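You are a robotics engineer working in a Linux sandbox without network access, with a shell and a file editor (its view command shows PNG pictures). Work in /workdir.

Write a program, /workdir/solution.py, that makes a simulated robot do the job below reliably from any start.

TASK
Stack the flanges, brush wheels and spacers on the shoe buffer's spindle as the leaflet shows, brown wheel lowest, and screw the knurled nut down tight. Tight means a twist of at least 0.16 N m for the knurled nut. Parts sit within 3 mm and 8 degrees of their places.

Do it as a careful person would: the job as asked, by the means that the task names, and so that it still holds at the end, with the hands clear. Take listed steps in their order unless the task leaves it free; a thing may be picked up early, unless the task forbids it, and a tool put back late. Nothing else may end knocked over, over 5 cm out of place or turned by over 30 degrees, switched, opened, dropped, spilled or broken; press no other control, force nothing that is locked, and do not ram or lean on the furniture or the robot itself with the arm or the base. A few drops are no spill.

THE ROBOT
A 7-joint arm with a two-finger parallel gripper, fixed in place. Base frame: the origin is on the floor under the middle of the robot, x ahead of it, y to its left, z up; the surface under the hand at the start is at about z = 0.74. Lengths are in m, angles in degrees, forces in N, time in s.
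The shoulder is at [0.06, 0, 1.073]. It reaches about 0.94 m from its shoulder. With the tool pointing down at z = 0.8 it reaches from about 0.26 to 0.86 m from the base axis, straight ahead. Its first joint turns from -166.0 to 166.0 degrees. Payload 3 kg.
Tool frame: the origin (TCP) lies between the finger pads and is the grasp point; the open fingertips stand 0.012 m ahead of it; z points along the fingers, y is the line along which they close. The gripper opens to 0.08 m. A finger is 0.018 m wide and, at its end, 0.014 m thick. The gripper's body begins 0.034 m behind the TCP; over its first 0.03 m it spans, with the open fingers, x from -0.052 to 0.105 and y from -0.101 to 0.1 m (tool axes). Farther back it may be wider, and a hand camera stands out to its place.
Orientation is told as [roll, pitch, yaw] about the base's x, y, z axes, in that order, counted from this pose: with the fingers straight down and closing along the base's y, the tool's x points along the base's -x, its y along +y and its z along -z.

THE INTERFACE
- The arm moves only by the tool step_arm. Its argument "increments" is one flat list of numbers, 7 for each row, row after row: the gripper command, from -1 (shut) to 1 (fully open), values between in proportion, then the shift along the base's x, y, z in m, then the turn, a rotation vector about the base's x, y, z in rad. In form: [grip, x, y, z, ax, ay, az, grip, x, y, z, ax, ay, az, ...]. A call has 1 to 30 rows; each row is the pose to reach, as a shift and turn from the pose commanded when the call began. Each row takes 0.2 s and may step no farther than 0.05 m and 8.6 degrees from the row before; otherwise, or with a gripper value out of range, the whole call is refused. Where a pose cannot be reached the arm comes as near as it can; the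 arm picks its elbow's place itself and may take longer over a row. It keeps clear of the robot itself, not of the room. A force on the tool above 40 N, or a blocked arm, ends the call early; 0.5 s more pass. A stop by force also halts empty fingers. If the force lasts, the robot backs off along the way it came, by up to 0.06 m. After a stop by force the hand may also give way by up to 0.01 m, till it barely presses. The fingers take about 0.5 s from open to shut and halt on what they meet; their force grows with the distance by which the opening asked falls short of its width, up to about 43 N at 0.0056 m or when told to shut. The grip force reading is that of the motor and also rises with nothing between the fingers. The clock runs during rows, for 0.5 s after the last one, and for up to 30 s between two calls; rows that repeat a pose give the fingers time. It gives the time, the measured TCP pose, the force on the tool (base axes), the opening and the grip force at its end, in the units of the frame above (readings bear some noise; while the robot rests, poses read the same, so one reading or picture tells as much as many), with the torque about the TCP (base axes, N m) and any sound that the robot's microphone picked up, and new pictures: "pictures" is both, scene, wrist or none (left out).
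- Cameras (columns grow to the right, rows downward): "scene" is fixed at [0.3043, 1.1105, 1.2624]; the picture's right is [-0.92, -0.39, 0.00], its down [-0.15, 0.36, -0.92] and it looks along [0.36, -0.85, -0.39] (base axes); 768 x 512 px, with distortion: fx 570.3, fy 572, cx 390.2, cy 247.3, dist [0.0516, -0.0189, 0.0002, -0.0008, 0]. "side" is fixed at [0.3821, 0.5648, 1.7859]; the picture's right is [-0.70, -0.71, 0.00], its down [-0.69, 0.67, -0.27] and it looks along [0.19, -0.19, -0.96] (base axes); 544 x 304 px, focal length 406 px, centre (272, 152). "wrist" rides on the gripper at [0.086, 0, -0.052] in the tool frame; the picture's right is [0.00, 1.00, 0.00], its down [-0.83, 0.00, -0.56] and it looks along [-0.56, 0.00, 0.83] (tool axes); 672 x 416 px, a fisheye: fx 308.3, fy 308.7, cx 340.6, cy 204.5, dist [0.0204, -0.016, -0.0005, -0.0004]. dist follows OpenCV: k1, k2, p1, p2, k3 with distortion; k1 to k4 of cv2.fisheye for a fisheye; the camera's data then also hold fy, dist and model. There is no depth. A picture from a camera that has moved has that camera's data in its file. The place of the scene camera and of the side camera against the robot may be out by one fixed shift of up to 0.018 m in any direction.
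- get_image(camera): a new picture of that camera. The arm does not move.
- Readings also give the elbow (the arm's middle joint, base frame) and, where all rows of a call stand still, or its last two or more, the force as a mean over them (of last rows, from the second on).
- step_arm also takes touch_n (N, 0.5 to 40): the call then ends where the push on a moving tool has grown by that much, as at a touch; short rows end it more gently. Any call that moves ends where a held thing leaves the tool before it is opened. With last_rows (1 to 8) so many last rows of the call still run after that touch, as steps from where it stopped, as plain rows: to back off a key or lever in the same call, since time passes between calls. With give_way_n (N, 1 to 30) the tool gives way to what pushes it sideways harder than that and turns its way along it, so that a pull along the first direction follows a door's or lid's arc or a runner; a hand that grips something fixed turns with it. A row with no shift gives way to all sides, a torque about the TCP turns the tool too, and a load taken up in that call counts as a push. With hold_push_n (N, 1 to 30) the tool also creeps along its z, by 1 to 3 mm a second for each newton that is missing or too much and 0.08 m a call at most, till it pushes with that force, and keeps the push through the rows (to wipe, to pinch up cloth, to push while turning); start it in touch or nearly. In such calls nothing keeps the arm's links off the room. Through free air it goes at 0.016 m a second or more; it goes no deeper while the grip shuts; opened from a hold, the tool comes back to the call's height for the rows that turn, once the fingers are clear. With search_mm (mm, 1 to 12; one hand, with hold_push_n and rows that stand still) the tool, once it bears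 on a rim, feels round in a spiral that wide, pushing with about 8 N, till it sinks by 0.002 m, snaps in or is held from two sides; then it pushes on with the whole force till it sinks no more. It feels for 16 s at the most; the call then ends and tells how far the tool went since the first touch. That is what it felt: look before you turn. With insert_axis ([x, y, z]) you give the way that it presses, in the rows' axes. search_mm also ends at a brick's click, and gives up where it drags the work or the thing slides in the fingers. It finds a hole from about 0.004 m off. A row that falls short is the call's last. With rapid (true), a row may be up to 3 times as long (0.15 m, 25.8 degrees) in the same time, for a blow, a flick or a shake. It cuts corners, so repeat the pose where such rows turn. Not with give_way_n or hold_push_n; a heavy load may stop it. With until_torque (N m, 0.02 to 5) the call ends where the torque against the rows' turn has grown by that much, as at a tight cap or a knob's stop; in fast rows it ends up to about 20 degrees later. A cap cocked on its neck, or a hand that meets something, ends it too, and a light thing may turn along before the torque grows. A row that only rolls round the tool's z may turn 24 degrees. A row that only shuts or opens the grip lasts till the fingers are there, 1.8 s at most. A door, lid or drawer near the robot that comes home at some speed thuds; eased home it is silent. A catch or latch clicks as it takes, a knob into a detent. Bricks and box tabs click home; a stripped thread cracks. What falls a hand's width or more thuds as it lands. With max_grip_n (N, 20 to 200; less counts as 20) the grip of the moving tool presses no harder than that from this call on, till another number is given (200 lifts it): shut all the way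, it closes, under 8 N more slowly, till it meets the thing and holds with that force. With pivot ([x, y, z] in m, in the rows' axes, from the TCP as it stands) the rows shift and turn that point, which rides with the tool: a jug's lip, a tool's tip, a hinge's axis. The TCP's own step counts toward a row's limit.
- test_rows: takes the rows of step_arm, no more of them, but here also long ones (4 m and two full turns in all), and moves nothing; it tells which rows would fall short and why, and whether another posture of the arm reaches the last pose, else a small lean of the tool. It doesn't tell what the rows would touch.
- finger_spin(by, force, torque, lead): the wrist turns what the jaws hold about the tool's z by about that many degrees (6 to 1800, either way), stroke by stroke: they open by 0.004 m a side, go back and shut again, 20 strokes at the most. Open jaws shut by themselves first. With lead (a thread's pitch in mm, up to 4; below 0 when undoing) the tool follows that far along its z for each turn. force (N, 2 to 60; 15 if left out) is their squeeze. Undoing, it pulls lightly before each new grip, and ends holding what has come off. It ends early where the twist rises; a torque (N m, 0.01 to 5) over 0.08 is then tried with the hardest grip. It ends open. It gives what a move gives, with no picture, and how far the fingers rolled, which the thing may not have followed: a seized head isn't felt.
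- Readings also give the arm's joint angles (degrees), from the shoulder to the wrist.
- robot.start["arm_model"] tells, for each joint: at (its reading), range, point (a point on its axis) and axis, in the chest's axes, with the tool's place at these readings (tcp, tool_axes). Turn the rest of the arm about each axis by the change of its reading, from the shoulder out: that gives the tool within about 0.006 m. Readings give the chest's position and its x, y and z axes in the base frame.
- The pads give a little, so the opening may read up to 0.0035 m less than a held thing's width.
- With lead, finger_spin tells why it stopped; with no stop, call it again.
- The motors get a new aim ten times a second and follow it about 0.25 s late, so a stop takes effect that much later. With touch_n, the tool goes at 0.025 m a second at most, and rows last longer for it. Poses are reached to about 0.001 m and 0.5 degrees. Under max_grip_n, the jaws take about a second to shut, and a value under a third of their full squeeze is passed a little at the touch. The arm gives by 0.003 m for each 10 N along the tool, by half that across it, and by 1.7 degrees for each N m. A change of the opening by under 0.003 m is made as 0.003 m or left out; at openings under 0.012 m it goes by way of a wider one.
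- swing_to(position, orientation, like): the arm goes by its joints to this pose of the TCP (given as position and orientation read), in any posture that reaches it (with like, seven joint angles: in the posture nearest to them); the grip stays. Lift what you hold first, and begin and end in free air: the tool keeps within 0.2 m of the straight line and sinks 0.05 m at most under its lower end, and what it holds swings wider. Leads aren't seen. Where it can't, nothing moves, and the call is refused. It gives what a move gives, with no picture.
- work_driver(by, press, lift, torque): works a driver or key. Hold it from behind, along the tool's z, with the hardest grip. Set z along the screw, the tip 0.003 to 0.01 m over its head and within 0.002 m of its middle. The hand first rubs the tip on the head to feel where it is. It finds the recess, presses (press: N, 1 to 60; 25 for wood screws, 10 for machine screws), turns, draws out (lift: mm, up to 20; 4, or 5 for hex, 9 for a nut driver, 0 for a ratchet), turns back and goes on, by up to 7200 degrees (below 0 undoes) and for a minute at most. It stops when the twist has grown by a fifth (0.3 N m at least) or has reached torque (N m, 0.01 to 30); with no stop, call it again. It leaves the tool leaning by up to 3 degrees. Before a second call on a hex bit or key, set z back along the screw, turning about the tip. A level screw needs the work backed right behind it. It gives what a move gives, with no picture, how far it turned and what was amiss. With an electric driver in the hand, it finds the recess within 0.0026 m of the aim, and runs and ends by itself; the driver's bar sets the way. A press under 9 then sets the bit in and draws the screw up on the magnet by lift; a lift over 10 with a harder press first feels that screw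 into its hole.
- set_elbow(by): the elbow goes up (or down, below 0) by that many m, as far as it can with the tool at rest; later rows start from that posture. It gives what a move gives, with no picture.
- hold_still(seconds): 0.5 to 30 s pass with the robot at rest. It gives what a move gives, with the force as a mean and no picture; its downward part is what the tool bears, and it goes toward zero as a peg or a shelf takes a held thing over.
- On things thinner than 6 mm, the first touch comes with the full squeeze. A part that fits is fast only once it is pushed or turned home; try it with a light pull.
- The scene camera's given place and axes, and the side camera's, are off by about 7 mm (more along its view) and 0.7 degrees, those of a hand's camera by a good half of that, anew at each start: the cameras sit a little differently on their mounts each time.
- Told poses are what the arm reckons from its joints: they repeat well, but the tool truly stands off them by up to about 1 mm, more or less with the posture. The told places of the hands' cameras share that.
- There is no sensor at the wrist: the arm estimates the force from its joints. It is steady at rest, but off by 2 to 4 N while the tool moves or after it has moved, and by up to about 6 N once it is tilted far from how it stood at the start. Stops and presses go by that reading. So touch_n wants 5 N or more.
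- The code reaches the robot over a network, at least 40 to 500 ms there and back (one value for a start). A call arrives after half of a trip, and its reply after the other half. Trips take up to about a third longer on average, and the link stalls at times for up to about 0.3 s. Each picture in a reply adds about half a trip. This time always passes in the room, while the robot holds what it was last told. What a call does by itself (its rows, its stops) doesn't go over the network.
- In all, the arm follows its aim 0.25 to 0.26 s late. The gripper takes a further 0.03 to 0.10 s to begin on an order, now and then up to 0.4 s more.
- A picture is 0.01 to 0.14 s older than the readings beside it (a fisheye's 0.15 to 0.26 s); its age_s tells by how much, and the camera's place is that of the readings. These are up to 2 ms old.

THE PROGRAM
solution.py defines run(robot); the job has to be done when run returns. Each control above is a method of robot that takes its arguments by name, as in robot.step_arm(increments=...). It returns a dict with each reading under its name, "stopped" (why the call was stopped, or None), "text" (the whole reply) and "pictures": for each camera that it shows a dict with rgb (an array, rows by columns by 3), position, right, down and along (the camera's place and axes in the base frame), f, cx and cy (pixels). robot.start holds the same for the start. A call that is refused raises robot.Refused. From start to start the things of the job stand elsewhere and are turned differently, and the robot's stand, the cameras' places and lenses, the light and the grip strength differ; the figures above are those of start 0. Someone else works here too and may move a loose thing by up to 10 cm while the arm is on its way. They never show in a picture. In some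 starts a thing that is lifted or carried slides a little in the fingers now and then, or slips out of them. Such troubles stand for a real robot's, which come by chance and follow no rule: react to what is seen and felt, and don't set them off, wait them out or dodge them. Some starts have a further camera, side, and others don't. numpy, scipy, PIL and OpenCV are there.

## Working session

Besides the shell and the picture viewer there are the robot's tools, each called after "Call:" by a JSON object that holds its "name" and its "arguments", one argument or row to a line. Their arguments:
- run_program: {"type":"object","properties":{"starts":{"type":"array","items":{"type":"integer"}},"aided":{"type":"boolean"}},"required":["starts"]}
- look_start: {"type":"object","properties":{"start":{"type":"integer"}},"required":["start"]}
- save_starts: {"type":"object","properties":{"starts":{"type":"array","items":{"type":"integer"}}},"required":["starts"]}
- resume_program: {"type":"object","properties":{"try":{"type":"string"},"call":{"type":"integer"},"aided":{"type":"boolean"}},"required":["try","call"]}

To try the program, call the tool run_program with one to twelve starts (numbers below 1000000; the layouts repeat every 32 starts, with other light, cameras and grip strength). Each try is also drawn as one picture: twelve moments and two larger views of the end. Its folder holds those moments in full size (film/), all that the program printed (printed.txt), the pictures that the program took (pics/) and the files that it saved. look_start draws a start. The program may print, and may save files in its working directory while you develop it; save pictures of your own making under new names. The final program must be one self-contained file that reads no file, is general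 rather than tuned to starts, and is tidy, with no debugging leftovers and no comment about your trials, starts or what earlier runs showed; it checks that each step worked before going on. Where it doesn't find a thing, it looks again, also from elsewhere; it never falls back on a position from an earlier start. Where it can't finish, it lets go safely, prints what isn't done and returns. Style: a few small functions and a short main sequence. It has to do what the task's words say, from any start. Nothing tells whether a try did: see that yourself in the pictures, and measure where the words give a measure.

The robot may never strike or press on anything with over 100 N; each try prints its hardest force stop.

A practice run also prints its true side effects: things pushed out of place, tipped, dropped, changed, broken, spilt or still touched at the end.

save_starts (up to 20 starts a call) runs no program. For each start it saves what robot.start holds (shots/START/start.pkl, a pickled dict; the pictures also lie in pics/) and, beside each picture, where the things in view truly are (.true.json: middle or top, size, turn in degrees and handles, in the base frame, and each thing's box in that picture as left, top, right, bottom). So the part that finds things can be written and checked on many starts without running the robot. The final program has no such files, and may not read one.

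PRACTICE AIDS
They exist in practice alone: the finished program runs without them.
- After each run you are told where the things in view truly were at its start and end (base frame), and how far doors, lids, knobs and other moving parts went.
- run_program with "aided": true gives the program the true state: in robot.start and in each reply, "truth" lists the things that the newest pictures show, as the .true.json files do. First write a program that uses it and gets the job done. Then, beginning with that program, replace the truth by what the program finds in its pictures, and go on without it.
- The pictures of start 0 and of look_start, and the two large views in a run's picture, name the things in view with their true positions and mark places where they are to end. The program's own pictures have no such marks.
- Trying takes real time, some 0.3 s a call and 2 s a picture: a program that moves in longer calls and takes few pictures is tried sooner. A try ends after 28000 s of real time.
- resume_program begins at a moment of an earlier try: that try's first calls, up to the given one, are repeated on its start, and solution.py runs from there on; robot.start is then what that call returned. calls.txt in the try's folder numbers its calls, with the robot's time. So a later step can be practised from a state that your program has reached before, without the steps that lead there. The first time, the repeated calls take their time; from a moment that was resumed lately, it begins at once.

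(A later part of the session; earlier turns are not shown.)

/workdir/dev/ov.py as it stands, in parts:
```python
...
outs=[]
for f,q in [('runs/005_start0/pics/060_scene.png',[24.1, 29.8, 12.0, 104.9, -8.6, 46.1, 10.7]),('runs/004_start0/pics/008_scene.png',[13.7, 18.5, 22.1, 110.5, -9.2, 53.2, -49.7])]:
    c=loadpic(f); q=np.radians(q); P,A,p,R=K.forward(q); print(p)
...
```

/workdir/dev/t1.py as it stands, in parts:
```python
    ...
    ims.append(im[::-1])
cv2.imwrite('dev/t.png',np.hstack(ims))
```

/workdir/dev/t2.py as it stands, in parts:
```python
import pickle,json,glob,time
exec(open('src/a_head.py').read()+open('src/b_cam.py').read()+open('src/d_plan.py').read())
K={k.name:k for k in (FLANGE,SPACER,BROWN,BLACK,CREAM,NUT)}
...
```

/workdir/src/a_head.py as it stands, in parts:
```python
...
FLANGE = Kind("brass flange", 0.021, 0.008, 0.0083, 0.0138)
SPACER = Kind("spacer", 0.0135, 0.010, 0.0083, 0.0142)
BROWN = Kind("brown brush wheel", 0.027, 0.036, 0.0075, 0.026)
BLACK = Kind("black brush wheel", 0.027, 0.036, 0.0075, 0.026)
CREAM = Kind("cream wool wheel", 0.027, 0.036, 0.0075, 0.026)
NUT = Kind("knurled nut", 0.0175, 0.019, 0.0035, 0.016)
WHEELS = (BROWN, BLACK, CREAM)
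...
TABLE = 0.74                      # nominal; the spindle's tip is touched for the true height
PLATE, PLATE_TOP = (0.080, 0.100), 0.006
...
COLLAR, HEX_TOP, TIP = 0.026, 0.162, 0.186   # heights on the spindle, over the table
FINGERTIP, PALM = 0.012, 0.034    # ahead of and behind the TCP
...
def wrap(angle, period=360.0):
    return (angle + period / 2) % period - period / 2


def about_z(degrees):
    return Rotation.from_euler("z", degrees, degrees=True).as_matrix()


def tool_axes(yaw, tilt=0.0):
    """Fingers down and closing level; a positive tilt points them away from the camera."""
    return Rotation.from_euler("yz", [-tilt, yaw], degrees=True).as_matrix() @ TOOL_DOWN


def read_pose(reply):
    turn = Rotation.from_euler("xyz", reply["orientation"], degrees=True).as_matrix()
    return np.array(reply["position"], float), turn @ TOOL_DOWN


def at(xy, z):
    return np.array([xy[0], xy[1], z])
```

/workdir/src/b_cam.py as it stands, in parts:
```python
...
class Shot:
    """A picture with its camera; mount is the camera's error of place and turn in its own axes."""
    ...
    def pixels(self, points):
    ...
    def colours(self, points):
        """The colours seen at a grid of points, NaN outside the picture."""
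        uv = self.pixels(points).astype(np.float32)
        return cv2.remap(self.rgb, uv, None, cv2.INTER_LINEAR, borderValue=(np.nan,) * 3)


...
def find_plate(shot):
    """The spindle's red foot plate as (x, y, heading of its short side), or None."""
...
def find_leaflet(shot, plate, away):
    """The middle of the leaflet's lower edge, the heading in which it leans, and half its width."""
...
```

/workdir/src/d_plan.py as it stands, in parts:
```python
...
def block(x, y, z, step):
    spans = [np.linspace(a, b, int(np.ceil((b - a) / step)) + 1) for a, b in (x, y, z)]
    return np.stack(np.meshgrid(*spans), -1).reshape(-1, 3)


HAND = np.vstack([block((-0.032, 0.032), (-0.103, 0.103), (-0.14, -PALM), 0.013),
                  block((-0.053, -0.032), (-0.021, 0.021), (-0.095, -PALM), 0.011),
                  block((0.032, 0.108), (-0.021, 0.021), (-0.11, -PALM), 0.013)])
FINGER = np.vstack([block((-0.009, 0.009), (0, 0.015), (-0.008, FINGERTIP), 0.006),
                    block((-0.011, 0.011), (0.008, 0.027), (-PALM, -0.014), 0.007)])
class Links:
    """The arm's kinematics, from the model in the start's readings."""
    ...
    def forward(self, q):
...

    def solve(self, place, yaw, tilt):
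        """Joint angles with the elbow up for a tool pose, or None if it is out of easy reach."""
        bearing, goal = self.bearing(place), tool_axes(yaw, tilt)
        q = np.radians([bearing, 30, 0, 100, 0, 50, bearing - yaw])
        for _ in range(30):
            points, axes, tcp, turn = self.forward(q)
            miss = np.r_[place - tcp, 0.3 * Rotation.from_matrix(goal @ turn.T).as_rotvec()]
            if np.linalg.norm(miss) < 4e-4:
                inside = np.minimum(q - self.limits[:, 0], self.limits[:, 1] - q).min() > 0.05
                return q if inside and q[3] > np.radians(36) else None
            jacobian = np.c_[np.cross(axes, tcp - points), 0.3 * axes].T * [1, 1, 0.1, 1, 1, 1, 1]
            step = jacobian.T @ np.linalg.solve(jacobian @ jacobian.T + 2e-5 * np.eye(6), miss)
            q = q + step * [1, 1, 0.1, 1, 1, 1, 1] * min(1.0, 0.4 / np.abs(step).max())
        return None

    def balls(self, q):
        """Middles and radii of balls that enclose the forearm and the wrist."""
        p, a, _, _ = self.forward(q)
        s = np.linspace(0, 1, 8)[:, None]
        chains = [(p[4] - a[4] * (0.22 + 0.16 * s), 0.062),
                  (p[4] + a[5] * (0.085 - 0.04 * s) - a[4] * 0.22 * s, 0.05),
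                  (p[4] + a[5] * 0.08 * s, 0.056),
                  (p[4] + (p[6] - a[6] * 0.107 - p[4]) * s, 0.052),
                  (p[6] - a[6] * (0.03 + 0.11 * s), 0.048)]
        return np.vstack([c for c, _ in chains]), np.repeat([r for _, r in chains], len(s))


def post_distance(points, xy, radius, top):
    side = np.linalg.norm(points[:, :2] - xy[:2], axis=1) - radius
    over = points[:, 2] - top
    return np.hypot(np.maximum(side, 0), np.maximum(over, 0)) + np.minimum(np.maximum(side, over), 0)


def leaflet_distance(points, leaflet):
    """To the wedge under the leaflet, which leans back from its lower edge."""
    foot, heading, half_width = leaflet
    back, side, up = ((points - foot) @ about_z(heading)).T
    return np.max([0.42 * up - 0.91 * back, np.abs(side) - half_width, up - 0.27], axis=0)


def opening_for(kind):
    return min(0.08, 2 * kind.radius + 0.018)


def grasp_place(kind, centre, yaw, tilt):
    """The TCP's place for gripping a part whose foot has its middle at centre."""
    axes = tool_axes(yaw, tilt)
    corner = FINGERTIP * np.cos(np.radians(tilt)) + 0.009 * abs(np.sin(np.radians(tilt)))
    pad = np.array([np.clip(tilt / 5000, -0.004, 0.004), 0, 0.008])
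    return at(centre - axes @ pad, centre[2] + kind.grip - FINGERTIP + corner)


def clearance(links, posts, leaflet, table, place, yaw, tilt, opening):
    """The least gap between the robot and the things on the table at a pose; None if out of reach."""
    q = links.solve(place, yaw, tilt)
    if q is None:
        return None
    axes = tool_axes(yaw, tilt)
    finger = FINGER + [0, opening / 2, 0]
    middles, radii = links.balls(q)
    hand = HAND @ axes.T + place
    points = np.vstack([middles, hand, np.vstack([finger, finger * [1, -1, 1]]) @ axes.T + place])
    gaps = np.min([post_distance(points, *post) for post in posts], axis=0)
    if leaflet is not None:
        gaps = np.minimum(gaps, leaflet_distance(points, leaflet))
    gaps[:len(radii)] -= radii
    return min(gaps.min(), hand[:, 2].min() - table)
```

```bash
cd /workdir; python3 - <<'E'
import cv2,numpy as np
def cr(f,x0,y0,x1,y1,k): return cv2.resize(cv2.imread(f)[y0:y1,x0:x1],None,fx=k,fy=k,interpolation=cv2.INTER_CUBIC)
import pickle,json
exec(open('src/a_head.py').read()+open('src/b_cam.py').read())
def loadpic(f):
    c=json.load(open(f[:-4]+'.json')); c['rgb']=cv2.imread(f)[:,:,::-1].copy(); return c
# hand rectified into tool planes
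ims=[]
for f,p,yaw,plane in [('runs/005_start0/pics/060_scene.png',[0.5896,0.3711,0.8926],29.8,'xz'),('runs/004_start0/pics/004_scene.png',[0.5665,0.3439,0.9722],29.7,'xz'),('runs/004_start0/pics/008_scene.png',[0.5661, 0.3443, 0.9723],90,'yz')]:
    c=loadpic(f); s=Shot(c); off=np.array([407,242])-s.pixels(np.array([0.5894,0.3709,0.926])); c['cx']+=off[0]; c['cy']+=off[1]
    R=tool_axes(yaw); a=np.arange(-0.13,0.13,0.0004); b=np.arange(-0.27,0.03,0.0004); A,B=np.meshgrid(a,b)
    P=np.stack([A,0*A,B] if plane=='xz' else [0*A-0.04,A,B],-1)@R.T+p
    im=np.nan_to_num(s.colours(P)).astype(np.uint8)[:,:,::-1].copy()
    for v in np.arange(-0.12,0.13,0.02): x=int((v+0.13)/0.0004); cv2.line(im,(x,0),(x,750),(0,255,0) if abs(v)<1e-6 else (0,150,0),1); cv2.putText(im,'%d'%round(v*1000),(x+1,745),0,0.35,(0,255,255))
    for v in np.arange(-0.26,0.03,0.02): y=int((v+0.27)/0.0004); cv2.line(im,(0,y),(650,y),(0,255,0) if abs(v)<1e-6 else (0,150,0),1); cv2.putText(im,'%d'%round(v*1000),(0,y-2),0,0.35,(0,255,255))
    ims.append(im)
cv2.imwrite('dev/t.png',np.hstack(ims))
E
```

```text
(no output)
```

View /workdir/dev/t.png

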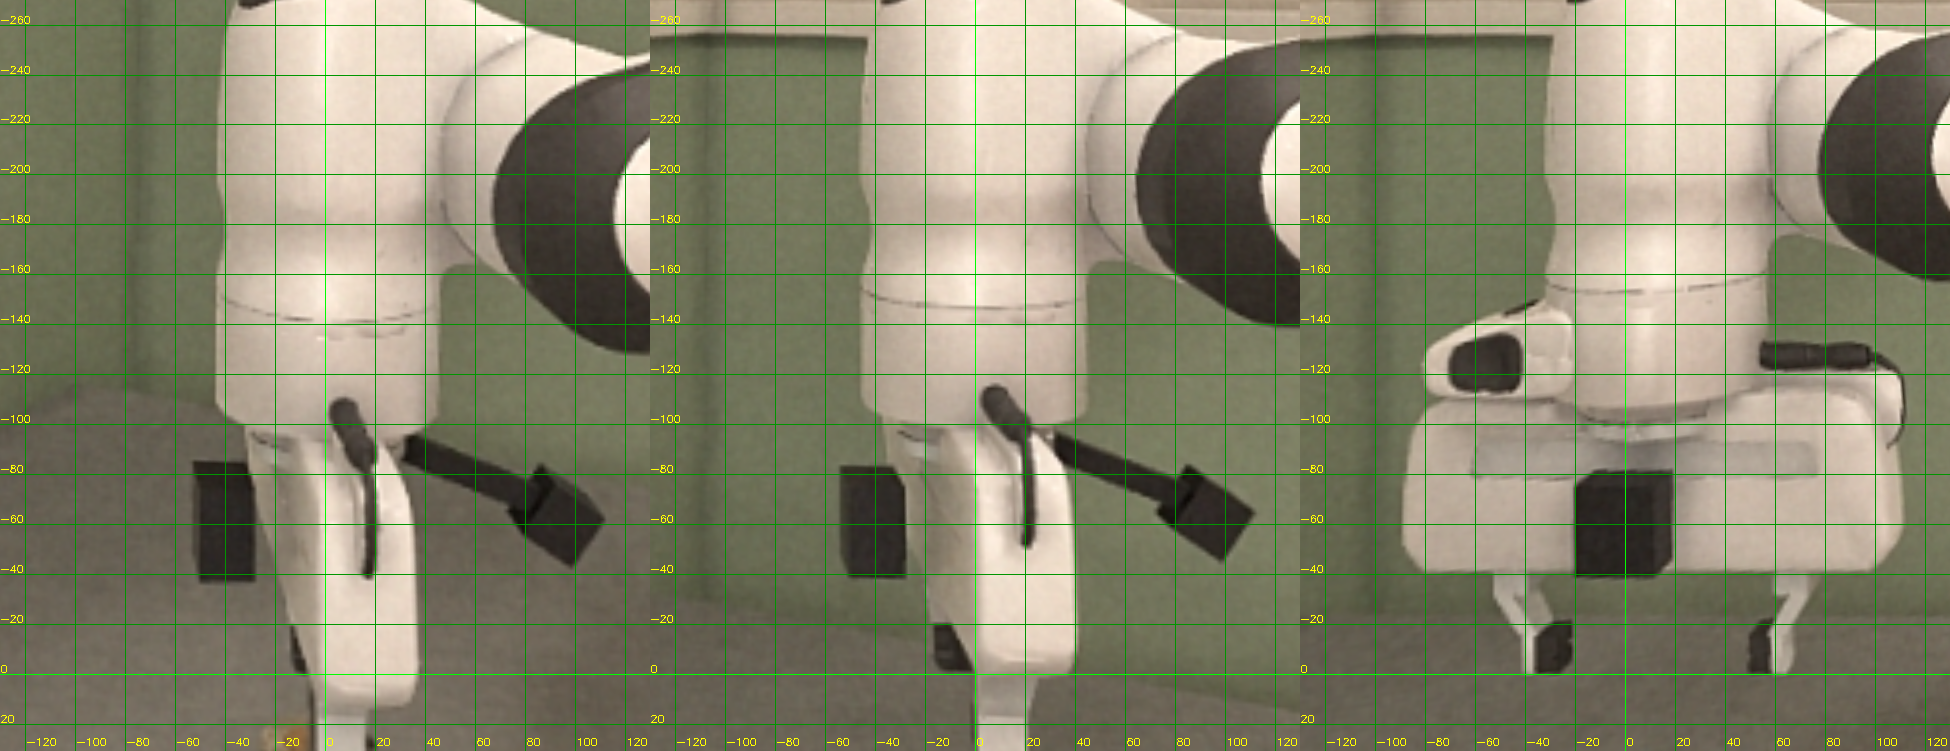

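```bash
cd /workdir; python3 - <<'E'
s=open('src/d_plan.py').read()
a=s.index('HAND = np.vstack'); b=s.index('FINGER = ')
s=s[:a]+'''HAND = np.vstack([block((-0.023, 0.023), (-0.103, 0.103), (-0.145, -PALM), 0.012),
                  block((-0.053, -0.028), (-0.019, 0.019), (-0.083, -0.039), 0.01),
                  block((0.03, 0.072), (-0.008, 0.008), (-0.098, -0.068), 0.01),
                  block((0.072, 0.11), (-0.016, 0.016), (-0.085, -0.044), 0.01)])
'''+s[b:]
a=s.index('    def solve'); b=s.index('    def balls')
s=s[:a]+'''    def solve(self, place, yaw, tilt, swing=0.0):
        """Joint angles for a tool pose with the third joint at swing, or None if out of easy reach."""
        bearing, goal = self.bearing(place), tool_axes(yaw, tilt)
        q = np.radians([bearing - swing / 2, 40, swing, 100, -swing / 2, 50, bearing - yaw])
        free = [0, 1, 3, 4, 5, 6]
        for _ in range(20):
            points, axes, tcp, turn = self.forward(q)
            miss = np.r_[place - tcp, 0.3 * cv2.Rodrigues(goal @ turn.T)[0].ravel()]
            if np.linalg.norm(miss) < 4e-4:
                inside = np.minimum(q - self.limits[:, 0], self.limits[:, 1] - q).min() > 0.05
                return q if inside and q[3] > np.radians(36) else None
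            jacobian = np.c_[np.cross(axes, tcp - points), 0.3 * axes][free].T
            step = jacobian.T @ np.linalg.solve(jacobian @ jacobian.T + 2e-5 * np.eye(6), miss)
            q[free] += step * min(1.0, 0.5 / np.abs(step).max())
        return None

'''+s[b:]
s=s.replace("(p[6] - a[6] * (0.03 + 0.11 * s), 0.048)]","(p[6] - a[6] * (0.01 + 0.14 * s), 0.046)]")
a=s.index('def clearance')
s=s[:a]+'''def plate_distance(points, plate, top):
    local = (points - at(plate, top)) @ about_z(plate[2])
    out = np.c_[np.abs(local[:, :2]) - np.divide(PLATE, 2), local[:, 2]]
    return np.linalg.norm(np.maximum(out, 0), axis=1) + np.minimum(out.max(axis=1), 0)


def clearance(links, posts, leaflet, table, place, yaw, tilt, opening, swing, plate):
    """The least gap between the robot and the things on the table at a pose; None if out of reach."""
    q = links.solve(place, yaw, tilt, swing)
    if q is None:
        return None
    axes = tool_axes(yaw, tilt)
    finger = FINGER + [0, opening / 2, 0]
    middles, radii = links.balls(q)
    hand = HAND @ axes.T + place
    points = np.vstack([middles, hand, np.vstack([finger, finger * [1, -1, 1]]) @ axes.T + place])
    gaps = np.min([post_distance(points, *post) for post in posts]+[plate_distance(points,plate,table+0.008)], axis=0)
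    if leaflet is not None:
        gaps = np.minimum(gaps, leaflet_distance(points, leaflet))
    gaps[:len(radii)] -= radii
    return min(gaps.min(), hand[:, 2].min() - table)
'''
open('src/d_plan.py','w').write(s)
s=open('src/a_head.py').read()
s=s.replace('0.0075, 0.026)','0.0075, 0.031)').replace('0.0035, 0.016)','0.0035, 0.019)')
open('src/a_head.py','w').write(s)
E
cat > dev/t2.py <<'E'
import pickle,json,glob,time,sys
exec(open('src/a_head.py').read()+open('src/b_cam.py').read()+open('src/d_plan.py').read())
K={k.name:k for k in (FLANGE,SPACER,BROWN,BLACK,CREAM,NUT)}
for i in range(int(sys.argv[1]),32,2):
    s=pickle.load(open(f'shots/{i}/start.pkl','rb')); L=Links(s)
    sh=Shot(s['pictures']['wrist']); plate=find_plate(sh)
    away=L.bearing(plate)+wrap(plate[2]-L.bearing(plate),180)
    lf=find_leaflet(Shot(s['pictures']['side']),plate,away)
    tr=json.load(open(f'shots/{i}/pics/000_scene.true.json'))['things']
    for t in tr:
        k=K[t['name']]; c=at(t['centre'],TABLE); b=L.bearing(c)
        H={NUT:0.17,FLANGE:0.162,BROWN:0.034,SPACER:0.116,BLACK:0.08,CREAM:0.126}[k]
        posts=[(plate,0.008,TABLE+HEX_TOP+0.004),(plate,0.004,TABLE+TIP),(plate,0.028,TABLE+min(H,0.162))]+[(np.array(u['centre']),K[u['name']].radius,TABLE+K[u['name']].height) for u in tr if u is not t]
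        res=[]
        for swings in [[0],[-70,-45,-20,20,45,70]]:
          out=[]
          for tl in [0,8,16,24,32,40]:
            best=(-99,)
            for tilt in {tl,-tl}:
              for sw in swings:
                for rel in range(-105,200,15):
                    g=clearance(L,posts,lf,TABLE,grasp_place(k,c,b+rel,tilt),b+rel,tilt,opening_for(k),sw,plate)
                    if g is not None and g*1000>best[0]: best=(round(g*1000),rel,tilt,sw)
            out.append(best)
            if best[0]>=12: break
          res.append(out)
          if max(out)[0]>=12 and (len(out)<=3 or max(out[:-1])[0]==-99): break
        if len(res)>1: print(i,k.name,'r=%.3f d=%.3f'%(np.hypot(c[0]-.06,c[1]),np.linalg.norm(c[:2]-plate[:2])),'\n     ',[o for o in res[0] if o[0]>-99],'\n     ',[o for o in res[1] if o[0]>-99],flush=True)
E
export OMP_NUM_THREADS=1; (python3 dev/t2.py 0 > dev/o0.txt & python3 dev/t2.py 1 > dev/o1.txt; wait); cat dev/o0.txt dev/o1.txt
```

```text
12 spacer r=0.631 d=0.079 
      [(-20, 195, 0, 0), (-7, 165, 8, 0), (10, 165, 16, 0), (12, 180, 24, 0)] 
      [(-5, 195, 0, 70), (4, 30, -8, -70), (10, 165, 16, -70), (12, 180, 24, 70)]
18 spacer r=0.675 d=0.111 
      [(-21, 195, 0, 0), (0, 150, 8, 0), (8, 165, -16, 0), (3, 135, 24, 0), (1, -105, -32, 0), (2, -105, -40, 0)] 
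      [(15, 0, 0, 70)]
30 brown brush wheel r=0.838 d=0.179 
      [(0, 30, 16, 0), (21, 45, 24, 0)] 
      [(5, 30, 16, 45), (28, 45, 24, 70)]
5 black brush wheel r=0.818 d=0.141 
      [(-8, 30, 8, 0), (8, 60, 16, 0), (9, 60, 24, 0), (9, 60, 32, 0), (-2, 180, -40, 0)] 
      [(-3, 30, 8, -45), (9, 60, 16, -70), (9, 60, 24, -70), (9, 60, 32, -70), (-2, 180, -40, 70)]
7 knurled nut r=0.834 d=0.148 
      [(-31, 30, 16, 0), (-22, 45, 24, 0), (1, 60, 32, 0), (-15, 45, 40, 0)] 
      [(-26, 30, 16, -70), (-17, 45, 24, -45), (1, 60, 32, -20), (-11, 195, -40, 45)]
11 spacer r=0.745 d=0.078 
      [(-4, 165, 0, 0), (0, 195, 8, 0), (-1, 150, 16, 0), (-1, 75, -24, 0), (-1, 75, -32, 0), (-2, 90, -40, 0)] 
      [(5, -15, 0, -70), (8, 165, 8, -70), (-1, 150, 16, -20), (-1, 75, -24, 70), (-1, 75, -32, 70), (-2, 90, -40, -70)]
15 knurled nut r=0.568 d=0.077 
      [(2, 135, 0, 0), (2, -45, 8, 0), (8, 0, 16, 0), (16, 0, 24, 0)] 
      [(2, 135, 0, 70), (2, -45, 8, -70), (8, 0, 16, 70), (16, 0, 24, 70)]
21 knurled nut r=0.586 d=0.064 
      [(-10, 195, 0, 0), (-1, 15, -8, 0), (-1, -75, 16, 0), (-1, 195, 24, 0), (-1, 195, 32, 0), (-1, 15, -40, 0)] 
      [(-9, -75, 0, -70), (-1, 15, -8, -70), (-1, -75, 16, -70), (1, -105, 24, -70), (1, -105, 32, -70), (-1, 15, -40, -70)]
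```

```bash
cd /workdir; cat > src/e_arm.py <<'E'

# ---------------------------------------------------------------- moving

class Arm:
    """Moves to poses given as place, yaw and tilt, counted from the latest reading."""

    def __init__(self, robot):
        self.robot, self.opening, self.yaw = robot, 0.08, 0.0
        self.note(robot.start)

    def note(self, reply):
        self.reply = reply
        self.place, self.axes = read_pose(reply)
        self.yaw += wrap(np.degrees(np.arctan2(-self.axes[0, 1], self.axes[1, 1])) - self.yaw)
        self.tilt = np.degrees(np.arcsin(np.clip(-self.axes[2, 0], -1, 1)))
        self.width = reply["gripper_width"]
        DBG(self)
        return not reply["stopped"]

    def rows(self, rows, **options):
        grip = self.opening / 0.04 - 1
        return self.note(self.robot.step_arm(increments=[float(v) for r in rows for v in (grip, *r)], **options))

    def go(self, place, yaw, tilt=0.0, stride=0.04, **options):
        """Go straight to a pose; False if the move was stopped or fell short."""
        begin, end = np.r_[self.place, self.yaw, self.tilt], np.r_[place, yaw, tilt]
        way = end - begin
        count = int(max(np.linalg.norm(way[:3]) / stride, np.hypot(*way[3:]) / 7.5)) + 1
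        path = np.linspace(begin, end, count + 1)[1:]
        origin, axes = self.place, self.axes
        for first in range(0, count, 22):
            part = path[first:first + 22]
            rows = [np.r_[p[:3] - origin, Rotation.from_matrix(tool_axes(*p[3:]) @ axes.T).as_rotvec()] for p in part]
            if not self.rows(rows + rows[-1:], **options) or np.linalg.norm(self.place - part[-1, :3]) > 0.006:
                return False
            origin, axes = part[-1, :3], tool_axes(*part[-1, 3:])
        return True

    def shift(self, dz, stride=0.02, **options):
        count = min(30, int(abs(dz) / stride) + 1)
        return self.rows([[0, 0, z, 0, 0, 0] for z in np.linspace(0, dz, count + 1)[1:]], **options)

    def jaws(self, opening, **options):
        self.opening = opening
        self.rows([[0] * 6] * 3, **options)

    def picture(self, camera="wrist"):
        p = self.robot.get_image(camera=camera)["pictures"][camera]
        DBGPIC(self, p)
        return p

E
cat > dev/dbg.py <<'E'

import pickle, sys, time
_LOG = dict(pics=[], robot=None)
def DBG(a):
    r = a.reply
    f = sys._getframe(1); names = []
    while f and len(names) < 5:
        if f.f_code.co_name not in ('note', 'rows', '<module>'): names.append(f.f_code.co_name)
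        if f.f_code.co_name == 'run': break
        f = f.f_back
    extra = [l for l in r['text'].split('\n') if l.split(':')[0] not in ('clock','position','orientation','ft_force','ft_torque','gripper_width','grasp_force','joint angles','elbow','chest position','chest axes','mean force',"joints allow a turn about the tool's z of")]
    print('  %.0f %s p=%s y=%.1f t=%.1f F=%s Tz=%s w=%.4f g=%.0f q=%s %s' % (r['clock'], '<'.join(names[:3]), r['position'], a.yaw, a.tilt, r['ft_force'], r['ft_torque'][2], a.width, r['grasp_force'], [round(v) for v in r['joint angles']], ' | '.join(extra)[:260]))
def DBGPIC(a, p):
    f = sys._getframe(2); names = []
    while f and f.f_code.co_name != 'run': names.append(f.f_code.co_name); f = f.f_back
    d = dict(p); d['rgb'] = cv2.imencode('.png', np.ascontiguousarray(p['rgb']))[1].tobytes()
    n = len(_LOG['pics']); _LOG['pics'].append(1)
    pickle.dump(dict(picture=d, reply={k: v for k, v in a.reply.items() if k != 'pictures'}, where=names, tag=_LOG.get('tag'), state=_LOG.get('state')), open('v%03d.pkl' % n, 'wb'))
    print('  PIC', n, names[:3])

E
cat > dev/e3.py <<'E'
def run(robot):
    arm=Arm(robot); links=Links(robot.start)
    plate=find_plate(Shot(robot.start['pictures']['wrist']))
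    b=links.bearing(plate); away=b+wrap(plate[2]-b,180)
    base=links.points[0]
    def clamp(p,lo,hi):
        v=p[:2]-base[:2]; r=np.linalg.norm(v); return at(base[:2]+v*np.clip(r,lo,hi)/r,p[2])
    side=np.sign((arm.place-at(plate,0))@about_z(away)[:,1])
    _LOG['tag']='survey'
    for s in (0.2*side,0,-0.2*side):
        arm.go(clamp(at(plate,TABLE+0.33)+about_z(away)@[-0.15,s,0],0.38,0.73),away); arm.picture()
    _LOG['tag']='calib'
    for rel in (-95,-5,85,175):
        arm.go(at(plate,TABLE+0.23),b+rel); arm.picture()
    tr=[t for t in arm.reply['truth'] if t['name']!='leaflet']
    tr=[t for t in robot.start['truth'] if t['name']!='leaflet']
    def room(t):
        c=np.array(t['centre']); r=np.linalg.norm(c[:2]-base[:2])
        near=min(np.linalg.norm(np.array(u['centre'])[:2]-c[:2]) for u in tr if u is not t)
        back=(c-at(plate,0))@about_z(away)[:,0]
        return min(np.linalg.norm(c[:2]-plate[:2])-0.15,near-0.075,0.76-r,0.06-back)
    t=max(tr,key=room)
    print('free',t['name'],room(t))
    if room(t)>0:
        c=np.array(t['centre']); top=t['foot_top_z'][1]; b=links.bearing(c)
        _LOG['tag']=('near',t)
        arm.go(at(c,TABLE+0.23),b+175)
        for z,rels in ((0.08,(175,85,-5,-95)),(0.02,(-95,-5,85,175))):
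            for rel in rels:
                arm.go(at(c,top+z),b+rel); arm.picture()
        arm.go(at(c,TABLE+0.06),b+175)
        if t['size'][2]<0.02:
            arm.go(at(c,TABLE+0.018),b+175); arm.shift(-0.012,0.001,touch_n=5); print('TABLE',arm.place[2]-0.012)
        arm.go(at(c,TABLE+0.23),b+175)
E
cat src/a_head.py dev/dbg.py src/b_cam.py src/d_plan.py src/e_arm.py dev/e3.py > solution.py
```

```text
(no output)
```

Call:
{"name": "run_program", "arguments": {
  "starts": [0,1,2,3,4,5,6,7,8,9,10,11],
  "aided": true
}}

```text
start 0: the program ran to its end; ended at 53 s after 35 calls; force stops 0; side effects: none; picture: runs/006_start0/film.png
truly, at the start (base frame, m): brass flange middle [0.683, 0.356, 0.744], turned -142.0 degrees; brown brush wheel middle [0.496, 0.242, 0.758], turned -110.0 degrees; spacer middle [0.54, 0.486, 0.745], turned 33.0 degrees; black brush wheel middle [0.655, 0.612, 0.758], turned -154.0 degrees; spacer middle [0.72, 0.269, 0.745], turned 180.0 degrees; cream wool wheel middle [0.659, 0.2, 0.758], turned -70.0 degrees; brass flange middle [0.588, 0.106, 0.744], turned 89.0 degrees; knurled nut middle [0.468, 0.571, 0.749], turned -178.0 degrees
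truly, at the end (base frame, m): brass flange middle [0.683, 0.356, 0.744], turned -142.0 degrees; brown brush wheel middle [0.496, 0.242, 0.758], turned -110.0 degrees; spacer middle [0.54, 0.486, 0.745], turned 33.0 degrees; black brush wheel middle [0.655, 0.612, 0.758], turned -154.0 degrees; spacer middle [0.72, 0.269, 0.745], turned 180.0 degrees; cream wool wheel middle [0.659, 0.2, 0.758], turned -70.0 degrees; brass flange middle [0.588, 0.106, 0.744], turned 89.0 degrees; knurled nut middle [0.468, 0.571, 0.749], turned -178.0 degrees
 F=[-0.7, 0.2, -0.1] Tz=-0.21 w=0.0800 g=0 q=[22, 22, 15, 104, -7, 54, 99] 
  PIC 3 []
  12 go<run p=[0.583, 0.3694, 0.9702] y=30.6 t=0.1 F=[1.1, 0.1, -0.6] Tz=-0.18 w=0.0800 g=0 q=[9, 24, 29, 104, -14, 55, 14] 
  PIC 4 []
  16 go<run p=[0.5831, 0.3681, 0.9696] y=120.0 t=-0.1 F=[1.2, 1.1, -0.5] Tz=-0.11 w=0.0800 g=0 q=[-3, 28, 43, 104, -23, 57, -71] 
  PIC 5 []
  19 go<run p=[0.5827, 0.3692, 0.9698] y=210.2 t=0.3 F=[0.8, 0.9, 0.5] Tz=-0.02 w=0.0800 g=0 q=[-14, 36, 58, 102, -35, 62, -153] 
  PIC 6 []
free brass flange 0.04280067911519021
  21 go<run p=[0.588, 0.1063, 0.9703] y=186.1 t=-0.3 F=[-1.1, -1.0, -0.8] Tz=-0.31 w=0.0800 g=0 q=[-55, 15, 68, 127, -18, 48, -162] 
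  23 go<run p=[0.5881, 0.106, 0.8279] y=186.5 t=0.2 F=[-0.5, 1.2, -1.0] Tz=-0.07 w=0.0800 g=0 q=[-37, 33, 46, 127, -41, 36, -147] 
  PIC 7 []
  27 go<run p=[0.5879, 0.1059, 0.8284] y=96.4 t=-0.1 F=[0.9, -2.1, -1.2] Tz=-0.05 w=0.0800 g=0 q=[-20, 26, 30, 128, -25, 31, -68] 
  PIC 8 []
  30 go<run p=[0.5889, 0.106, 0.8278] y=6.3 t=0.3 F=[-1.2, -0.4, -0.6] Tz=-0.39 w=0.0800 g=0 q=[-2, 23, 13, 129, -10, 28, 12] 
  PIC 9 []
  34 go<run p=[0.5875, 0.1064, 0.8278] y=-83.4 t=-0.4 F=[0.3, 0.7, 0.0] Tz=-0.18 w=0.0800 g=0 q=[14, 22, -2, 130, 3, 28, 93] 
  PIC 10 []
  35 go<run p=[0.5874, 0.1053, 0.7677] y=-83.8 t=0.2 F=[0.7, -0.4, 0.0] Tz=-0.04 w=0.0800 g=0 q=[14, 31, -3, 128, 3, 22, 93] 
  PIC 11 []
  38 go<run p=[0.5883, 0.1062, 0.7681] y=6.3 t=-0.0 F=[1.8, 1.8, -0.3] Tz=-0.13 w=0.0800 g=0 q=[-6, 32, 15, 127, -21, 23, 20] 
  PIC 12 []
  42 go<run p=[0.5884, 0.1059, 0.7684] y=96.3 t=-0.1 F=[0.8, -1.8, -0.5] Tz=-0.33 w=0.0800 g=0 q=[-23, 37, 30, 125, -40, 28, -58] 
  PIC 13 []
  46 go<run p=[0.5878, 0.1059, 0.7677] y=186.5 t=-0.2 F=[0.4, 1.4, 0.2] Tz=-0.2 w=0.0800 g=0 q=[-37, 44, 44, 123, -56, 36, -138] 
  PIC 14 []
  47 go<run p=[0.5879, 0.1059, 0.8004] y=186.5 t=0.5 F=[0.1, 0.9, 0.9] Tz=-0.25 w=0.0800 g=0 q=[-41, 41, 50, 125, -52, 39, -141] 
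  48 go<run p=[0.5875, 0.1068, 0.7576] y=186.0 t=-0.1 F=[0.4, -0.7, 0.4] Tz=-0.13 w=0.0800 g=0 q=[-36, 46, 43, 123, -58, 35, -136] 
  50 shift<run p=[0.5883, 0.1068, 0.7525] y=186.0 t=-0.1 F=[1.9, -0.9, 0.6] Tz=-0.03 w=0.0800 g=0 q=[-36, 46, 43, 122, -58, 35, -136] stopped in row 9: the force on the tool changed by as much as was asked; the commanded pose now lies on the row's line, as far along as the tool got
TABLE 0.7404999999999999
  52 go<run p=[0.5875, 0.1058, 0.9695] y=186.5 t=-0.0 F=[-0.1, 0.0, 0.5] Tz=-0.12 w=0.0800 g=0 q=[-63, 24, 77, 126, -30, 52, -154]

start 1: the program ran to its end; ended at 61 s after 35 calls; force stops 0; side effects: none; picture: runs/006_start1/film.png
truly, at the start (base frame, m): brass flange middle [0.376, 0.715, 0.744], turned -58.0 degrees; brown brush wheel middle [0.452, 0.336, 0.758], turned 150.0 degrees; spacer middle [0.623, 0.489, 0.745], turned -113.0 degrees; black brush wheel middle [0.351, 0.839, 0.758], turned -79.0 degrees; spacer middle [0.346, 0.563, 0.745], turned -156.0 degrees; cream wool wheel middle [0.772, 0.446, 0.758], turned -149.0 degrees; brass flange middle [0.672, 0.314, 0.744], turned 154.0 degrees; knurled nut middle [0.33, 0.457, 0.749], turned 166.0 degrees
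truly, at the end (base frame, m): brass flange middle [0.376, 0.715, 0.744], turned -58.0 degrees; brown brush wheel middle [0.452, 0.336, 0.758], turned 150.0 degrees; spacer middle [0.623, 0.489, 0.745], turned -113.0 degrees; black brush wheel middle [0.351, 0.839, 0.758], turned -79.0 degrees; spacer middle [0.346, 0.563, 0.745], turned -156.0 degrees; cream wool wheel middle [0.772, 0.446, 0.758], turned -149.0 degrees; brass flange middle [0.672, 0.314, 0.744], turned 154.0 degrees; knurled nut middle [0.33, 0.457, 0.749], turned 166.0 degrees
987, 0.97] y=-44.6 t=-0.2 F=[-2.0, -1.4, 0.9] Tz=-0.07 w=0.0800 g=0 q=[62, 24, -13, 102, 7, 55, 90] 
  PIC 3 []
  15 go<run p=[0.4756, 0.4985, 0.9705] y=45.4 t=0.1 F=[-1.7, -0.5, -2.1] Tz=0.06 w=0.0800 g=0 q=[51, 23, -1, 102, 1, 55, 4] 
  PIC 4 []
  19 go<run p=[0.4751, 0.4988, 0.969] y=135.1 t=-0.2 F=[-0.3, -1.0, -1.0] Tz=-0.04 w=0.0800 g=0 q=[38, 24, 13, 102, -7, 55, -81] 
  PIC 5 []
  23 go<run p=[0.4761, 0.4987, 0.9706] y=225.0 t=0.3 F=[-1.3, 0.8, -1.6] Tz=-0.12 w=0.0800 g=0 q=[27, 26, 26, 101, -13, 56, -166] 
  PIC 6 []
free brass flange 0.05151471862576146
  26 go<run p=[0.6718, 0.3135, 0.9697] y=202.1 t=0.1 F=[-1.1, -2.1, -1.4] Tz=-0.1 w=0.0800 g=0 q=[14, 31, 16, 91, -9, 59, -170] 
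  28 go<run p=[0.6716, 0.3145, 0.828] y=202.2 t=-0.1 F=[-1.3, -1.9, -1.1] Tz=-0.06 w=0.0800 g=0 q=[17, 43, 12, 94, -12, 45, -168] 
  PIC 7 []
  32 go<run p=[0.6726, 0.3139, 0.8284] y=112.4 t=0.0 F=[-0.6, 0.3, -1.3] Tz=-0.16 w=0.0800 g=0 q=[30, 42, -4, 94, 4, 44, -87] 
  PIC 8 []
  36 go<run p=[0.6717, 0.3143, 0.8276] y=22.0 t=-0.0 F=[-3.2, -0.7, -1.2] Tz=-0.04 w=0.0800 g=0 q=[44, 44, -20, 93, 20, 46, -6] 
  PIC 9 []
  40 go<run p=[0.6725, 0.3139, 0.8275] y=-67.6 t=0.1 F=[-1.3, 0.3, -1.7] Tz=-0.11 w=0.0800 g=0 q=[57, 50, -36, 92, 36, 51, 75] 
  PIC 10 []
  42 go<run p=[0.6715, 0.3139, 0.7684] y=-68.1 t=0.1 F=[0.6, -1.6, -0.5] Tz=-0.04 w=0.0800 g=0 q=[55, 56, -33, 90, 38, 46, 74] 
  PIC 11 []
  46 go<run p=[0.6718, 0.3136, 0.768] y=22.2 t=-0.3 F=[-1.6, -0.8, -1.7] Tz=-0.22 w=0.0800 g=0 q=[42, 51, -17, 91, 20, 42, -7] 
  PIC 12 []
  50 go<run p=[0.6718, 0.314, 0.7683] y=112.1 t=-0.1 F=[-2.4, 0.3, 1.2] Tz=-0.04 w=0.0800 g=0 q=[28, 49, 0, 92, 0, 39, -85] 
  PIC 13 []
  54 go<run p=[0.673, 0.3145, 0.7683] y=202.4 t=0.4 F=[-2.1, -0.2, -1.7] Tz=-0.15 w=0.0800 g=0 q=[14, 51, 15, 90, -18, 42, -165] 
  PIC 14 []
  55 go<run p=[0.6718, 0.3134, 0.8] y=202.3 t=-0.3 F=[-0.5, -2.3, -0.5] Tz=-0.18 w=0.0800 g=0 q=[13, 46, 16, 93, -18, 43, -165] 
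  57 go<run p=[0.6718, 0.3138, 0.7576] y=201.8 t=0.3 F=[-1.4, 0.5, -1.1] Tz=0.02 w=0.0800 g=0 q=[14, 52, 16, 90, -19, 41, -164] 
  59 shift<run p=[0.6716, 0.3144, 0.7527] y=201.8 t=0.3 F=[-2.3, -0.8, 0.3] Tz=-0.01 w=0.0800 g=0 q=[14, 52, 16, 90, -19, 40, -164] stopped in row 8: the force on the tool changed by as much as was asked; the commanded pose now lies on the row's line, as far along as the tool got
TABLE 0.7407
  61 go<run p=[0.6716, 0.3139, 0.9703] y=202.4 t=-0.2 F=[-1.3, -1.0, -2.3] Tz=-0.13 w=0.0800 g=0 q=[8, 32, 23, 92, -14, 59, -167]

start 2: the program ran to its end; ended at 47 s after 33 calls; force stops 0; side effects: none; picture: runs/006_start2/film.png
truly, at the start (base frame, m): brass flange middle [0.548, 0.439, 0.744], turned 117.0 degrees; brown brush wheel middle [0.477, 0.247, 0.758], turned -165.0 degrees; spacer middle [0.386, 0.173, 0.745], turned -75.0 degrees; black brush wheel middle [0.474, 0.554, 0.758], turned -103.0 degrees; spacer middle [0.679, 0.319, 0.745], turned 129.0 degrees; cream wool wheel middle [0.661, 0.131, 0.758], turned 14.0 degrees; brass flange middle [0.761, 0.123, 0.744], turned 44.0 degrees; knurled nut middle [0.723, 0.231, 0.749], turned 142.0 degrees
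truly, at the end (base frame, m): brass flange middle [0.548, 0.439, 0.744], turned 117.0 degrees; brown brush wheel middle [0.477, 0.247, 0.758], turned -165.0 degrees; spacer middle [0.386, 0.173, 0.745], turned -75.0 degrees; black brush wheel middle [0.474, 0.554, 0.758], turned -103.0 degrees; spacer middle [0.679, 0.319, 0.745], turned 129.0 degrees; cream wool wheel middle [0.661, 0.131, 0.758], turned 14.0 degrees; brass flange middle [0.761, 0.123, 0.744], turned 44.0 degrees; knurled nut middle [0.723, 0.231, 0.749], turned 142.0 degrees
, -1, 138, -1, 82, -1] 
  2 go<run p=[0.4371, 0.0649, 1.0699] y=0.1 t=-0.0 F=[-0.4, -0.5, 0.6] Tz=-0.09 w=0.0799 g=0 q=[3, -29, 6, 148, 3, 61, 7] 
  PIC 0 []
  4 go<run p=[0.437, 0.2654, 1.0704] y=0.1 t=0.0 F=[0.5, -1.5, 0.8] Tz=-0.03 w=0.0799 g=0 q=[11, -16, 23, 135, 7, 60, 30] 
  PIC 1 []
  6 go<run p=[0.4367, 0.4648, 1.0694] y=0.1 t=0.0 F=[0.6, 0.1, -0.6] Tz=0.07 w=0.0799 g=0 q=[20, 10, 33, 108, -6, 64, 55] 
  PIC 2 []
  9 go<run p=[0.5872, 0.2643, 0.9696] y=-68.6 t=-0.2 F=[0.4, 0.7, 0.6] Tz=0.08 w=0.0799 g=0 q=[10, 14, 17, 117, -5, 50, 99] 
  PIC 3 []
  12 go<run p=[0.5869, 0.2655, 0.9707] y=21.8 t=0.4 F=[-0.1, 0.1, -0.2] Tz=-0.02 w=0.0799 g=0 q=[2, 15, 26, 116, -9, 50, 11] 
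  PIC 4 []
  15 go<run p=[0.5872, 0.2652, 0.9695] y=111.5 t=-0.3 F=[0.4, 0.1, 0.7] Tz=-0.04 w=0.0799 g=0 q=[-11, 18, 40, 116, -15, 51, -75] 
  PIC 5 []
  19 go<run p=[0.587, 0.265, 0.9704] y=201.7 t=0.0 F=[0.0, 0.8, 0.3] Tz=0.02 w=0.0799 g=0 q=[-23, 22, 53, 116, -22, 53, -160] 
  PIC 6 []
free black brush wheel 0.0617515996250136
  21 go<run p=[0.4737, 0.5544, 0.97] y=228.1 t=0.2 F=[0.3, 0.7, 1.7] Tz=-0.06 w=0.0799 g=0 q=[14, 42, 51, 88, -35, 66, -156] 
  23 go<run p=[0.4744, 0.5538, 0.8563] y=228.1 t=-0.1 F=[-0.7, 0.1, 1.0] Tz=0.03 w=0.0799 g=0 q=[17, 51, 45, 91, -41, 56, -153] 
  PIC 7 []
  26 go<run p=[0.4741, 0.5535, 0.8561] y=138.3 t=-0.2 F=[-0.6, 1.3, 0.5] Tz=0.07 w=0.0799 g=0 q=[28, 45, 31, 92, -28, 51, -69] 
  PIC 8 []
  29 go<run p=[0.474, 0.5545, 0.8551] y=48.3 t=0.2 F=[0.0, 0.4, 1.1] Tz=-0.03 w=0.0799 g=0 q=[41, 41, 15, 93, -13, 48, 12] 
  PIC 9 []
  33 go<run p=[0.4739, 0.5534, 0.857] y=-41.8 t=-0.1 F=[0.2, -0.3, 0.6] Tz=-0.06 w=0.0799 g=0 q=[55, 40, -2, 93, 2, 47, 94] 
  PIC 10 []
  34 go<run p=[0.474, 0.5539, 0.7956] y=-41.7 t=-0.1 F=[0.8, -0.1, 1.2] Tz=0.06 w=0.0799 g=0 q=[54, 46, -1, 92, 2, 42, 94] 
  PIC 11 []
  38 go<run p=[0.474, 0.5541, 0.796] y=48.4 t=0.2 F=[0.5, 0.9, 0.7] Tz=-0.06 w=0.0799 g=0 q=[40, 47, 15, 92, -16, 43, 14] 
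  PIC 12 []
  41 go<run p=[0.4739, 0.5544, 0.7955] y=138.1 t=-0.3 F=[-0.6, 0.8, -0.3] Tz=0.14 w=0.0799 g=0 q=[28, 52, 30, 90, -33, 47, -66] 
  PIC 13 []
  44 go<run p=[0.4743, 0.5534, 0.7967] y=228.1 t=0.1 F=[0.9, 0.7, 0.3] Tz=0.18 w=0.0799 g=0 q=[18, 58, 44, 89, -48, 54, -150] 
  PIC 14 []
  45 go<run p=[0.4735, 0.5547, 0.8] y=228.0 t=0.1 F=[0.5, 0.4, -0.1] Tz=0.0 w=0.0799 g=0 q=[18, 58, 44, 89, -48, 54, -150] 
  47 go<run p=[0.4742, 0.5535, 0.9698] y=228.5 t=0.2 F=[0.4, 0.8, -0.3] Tz=0.08 w=0.0799 g=0 q=[12, 45, 55, 88, -38, 68, -155]

start 3: the program ran to its end; ended at 62 s after 33 calls; force stops 0; side effects: none; picture: runs/006_start3/film.png
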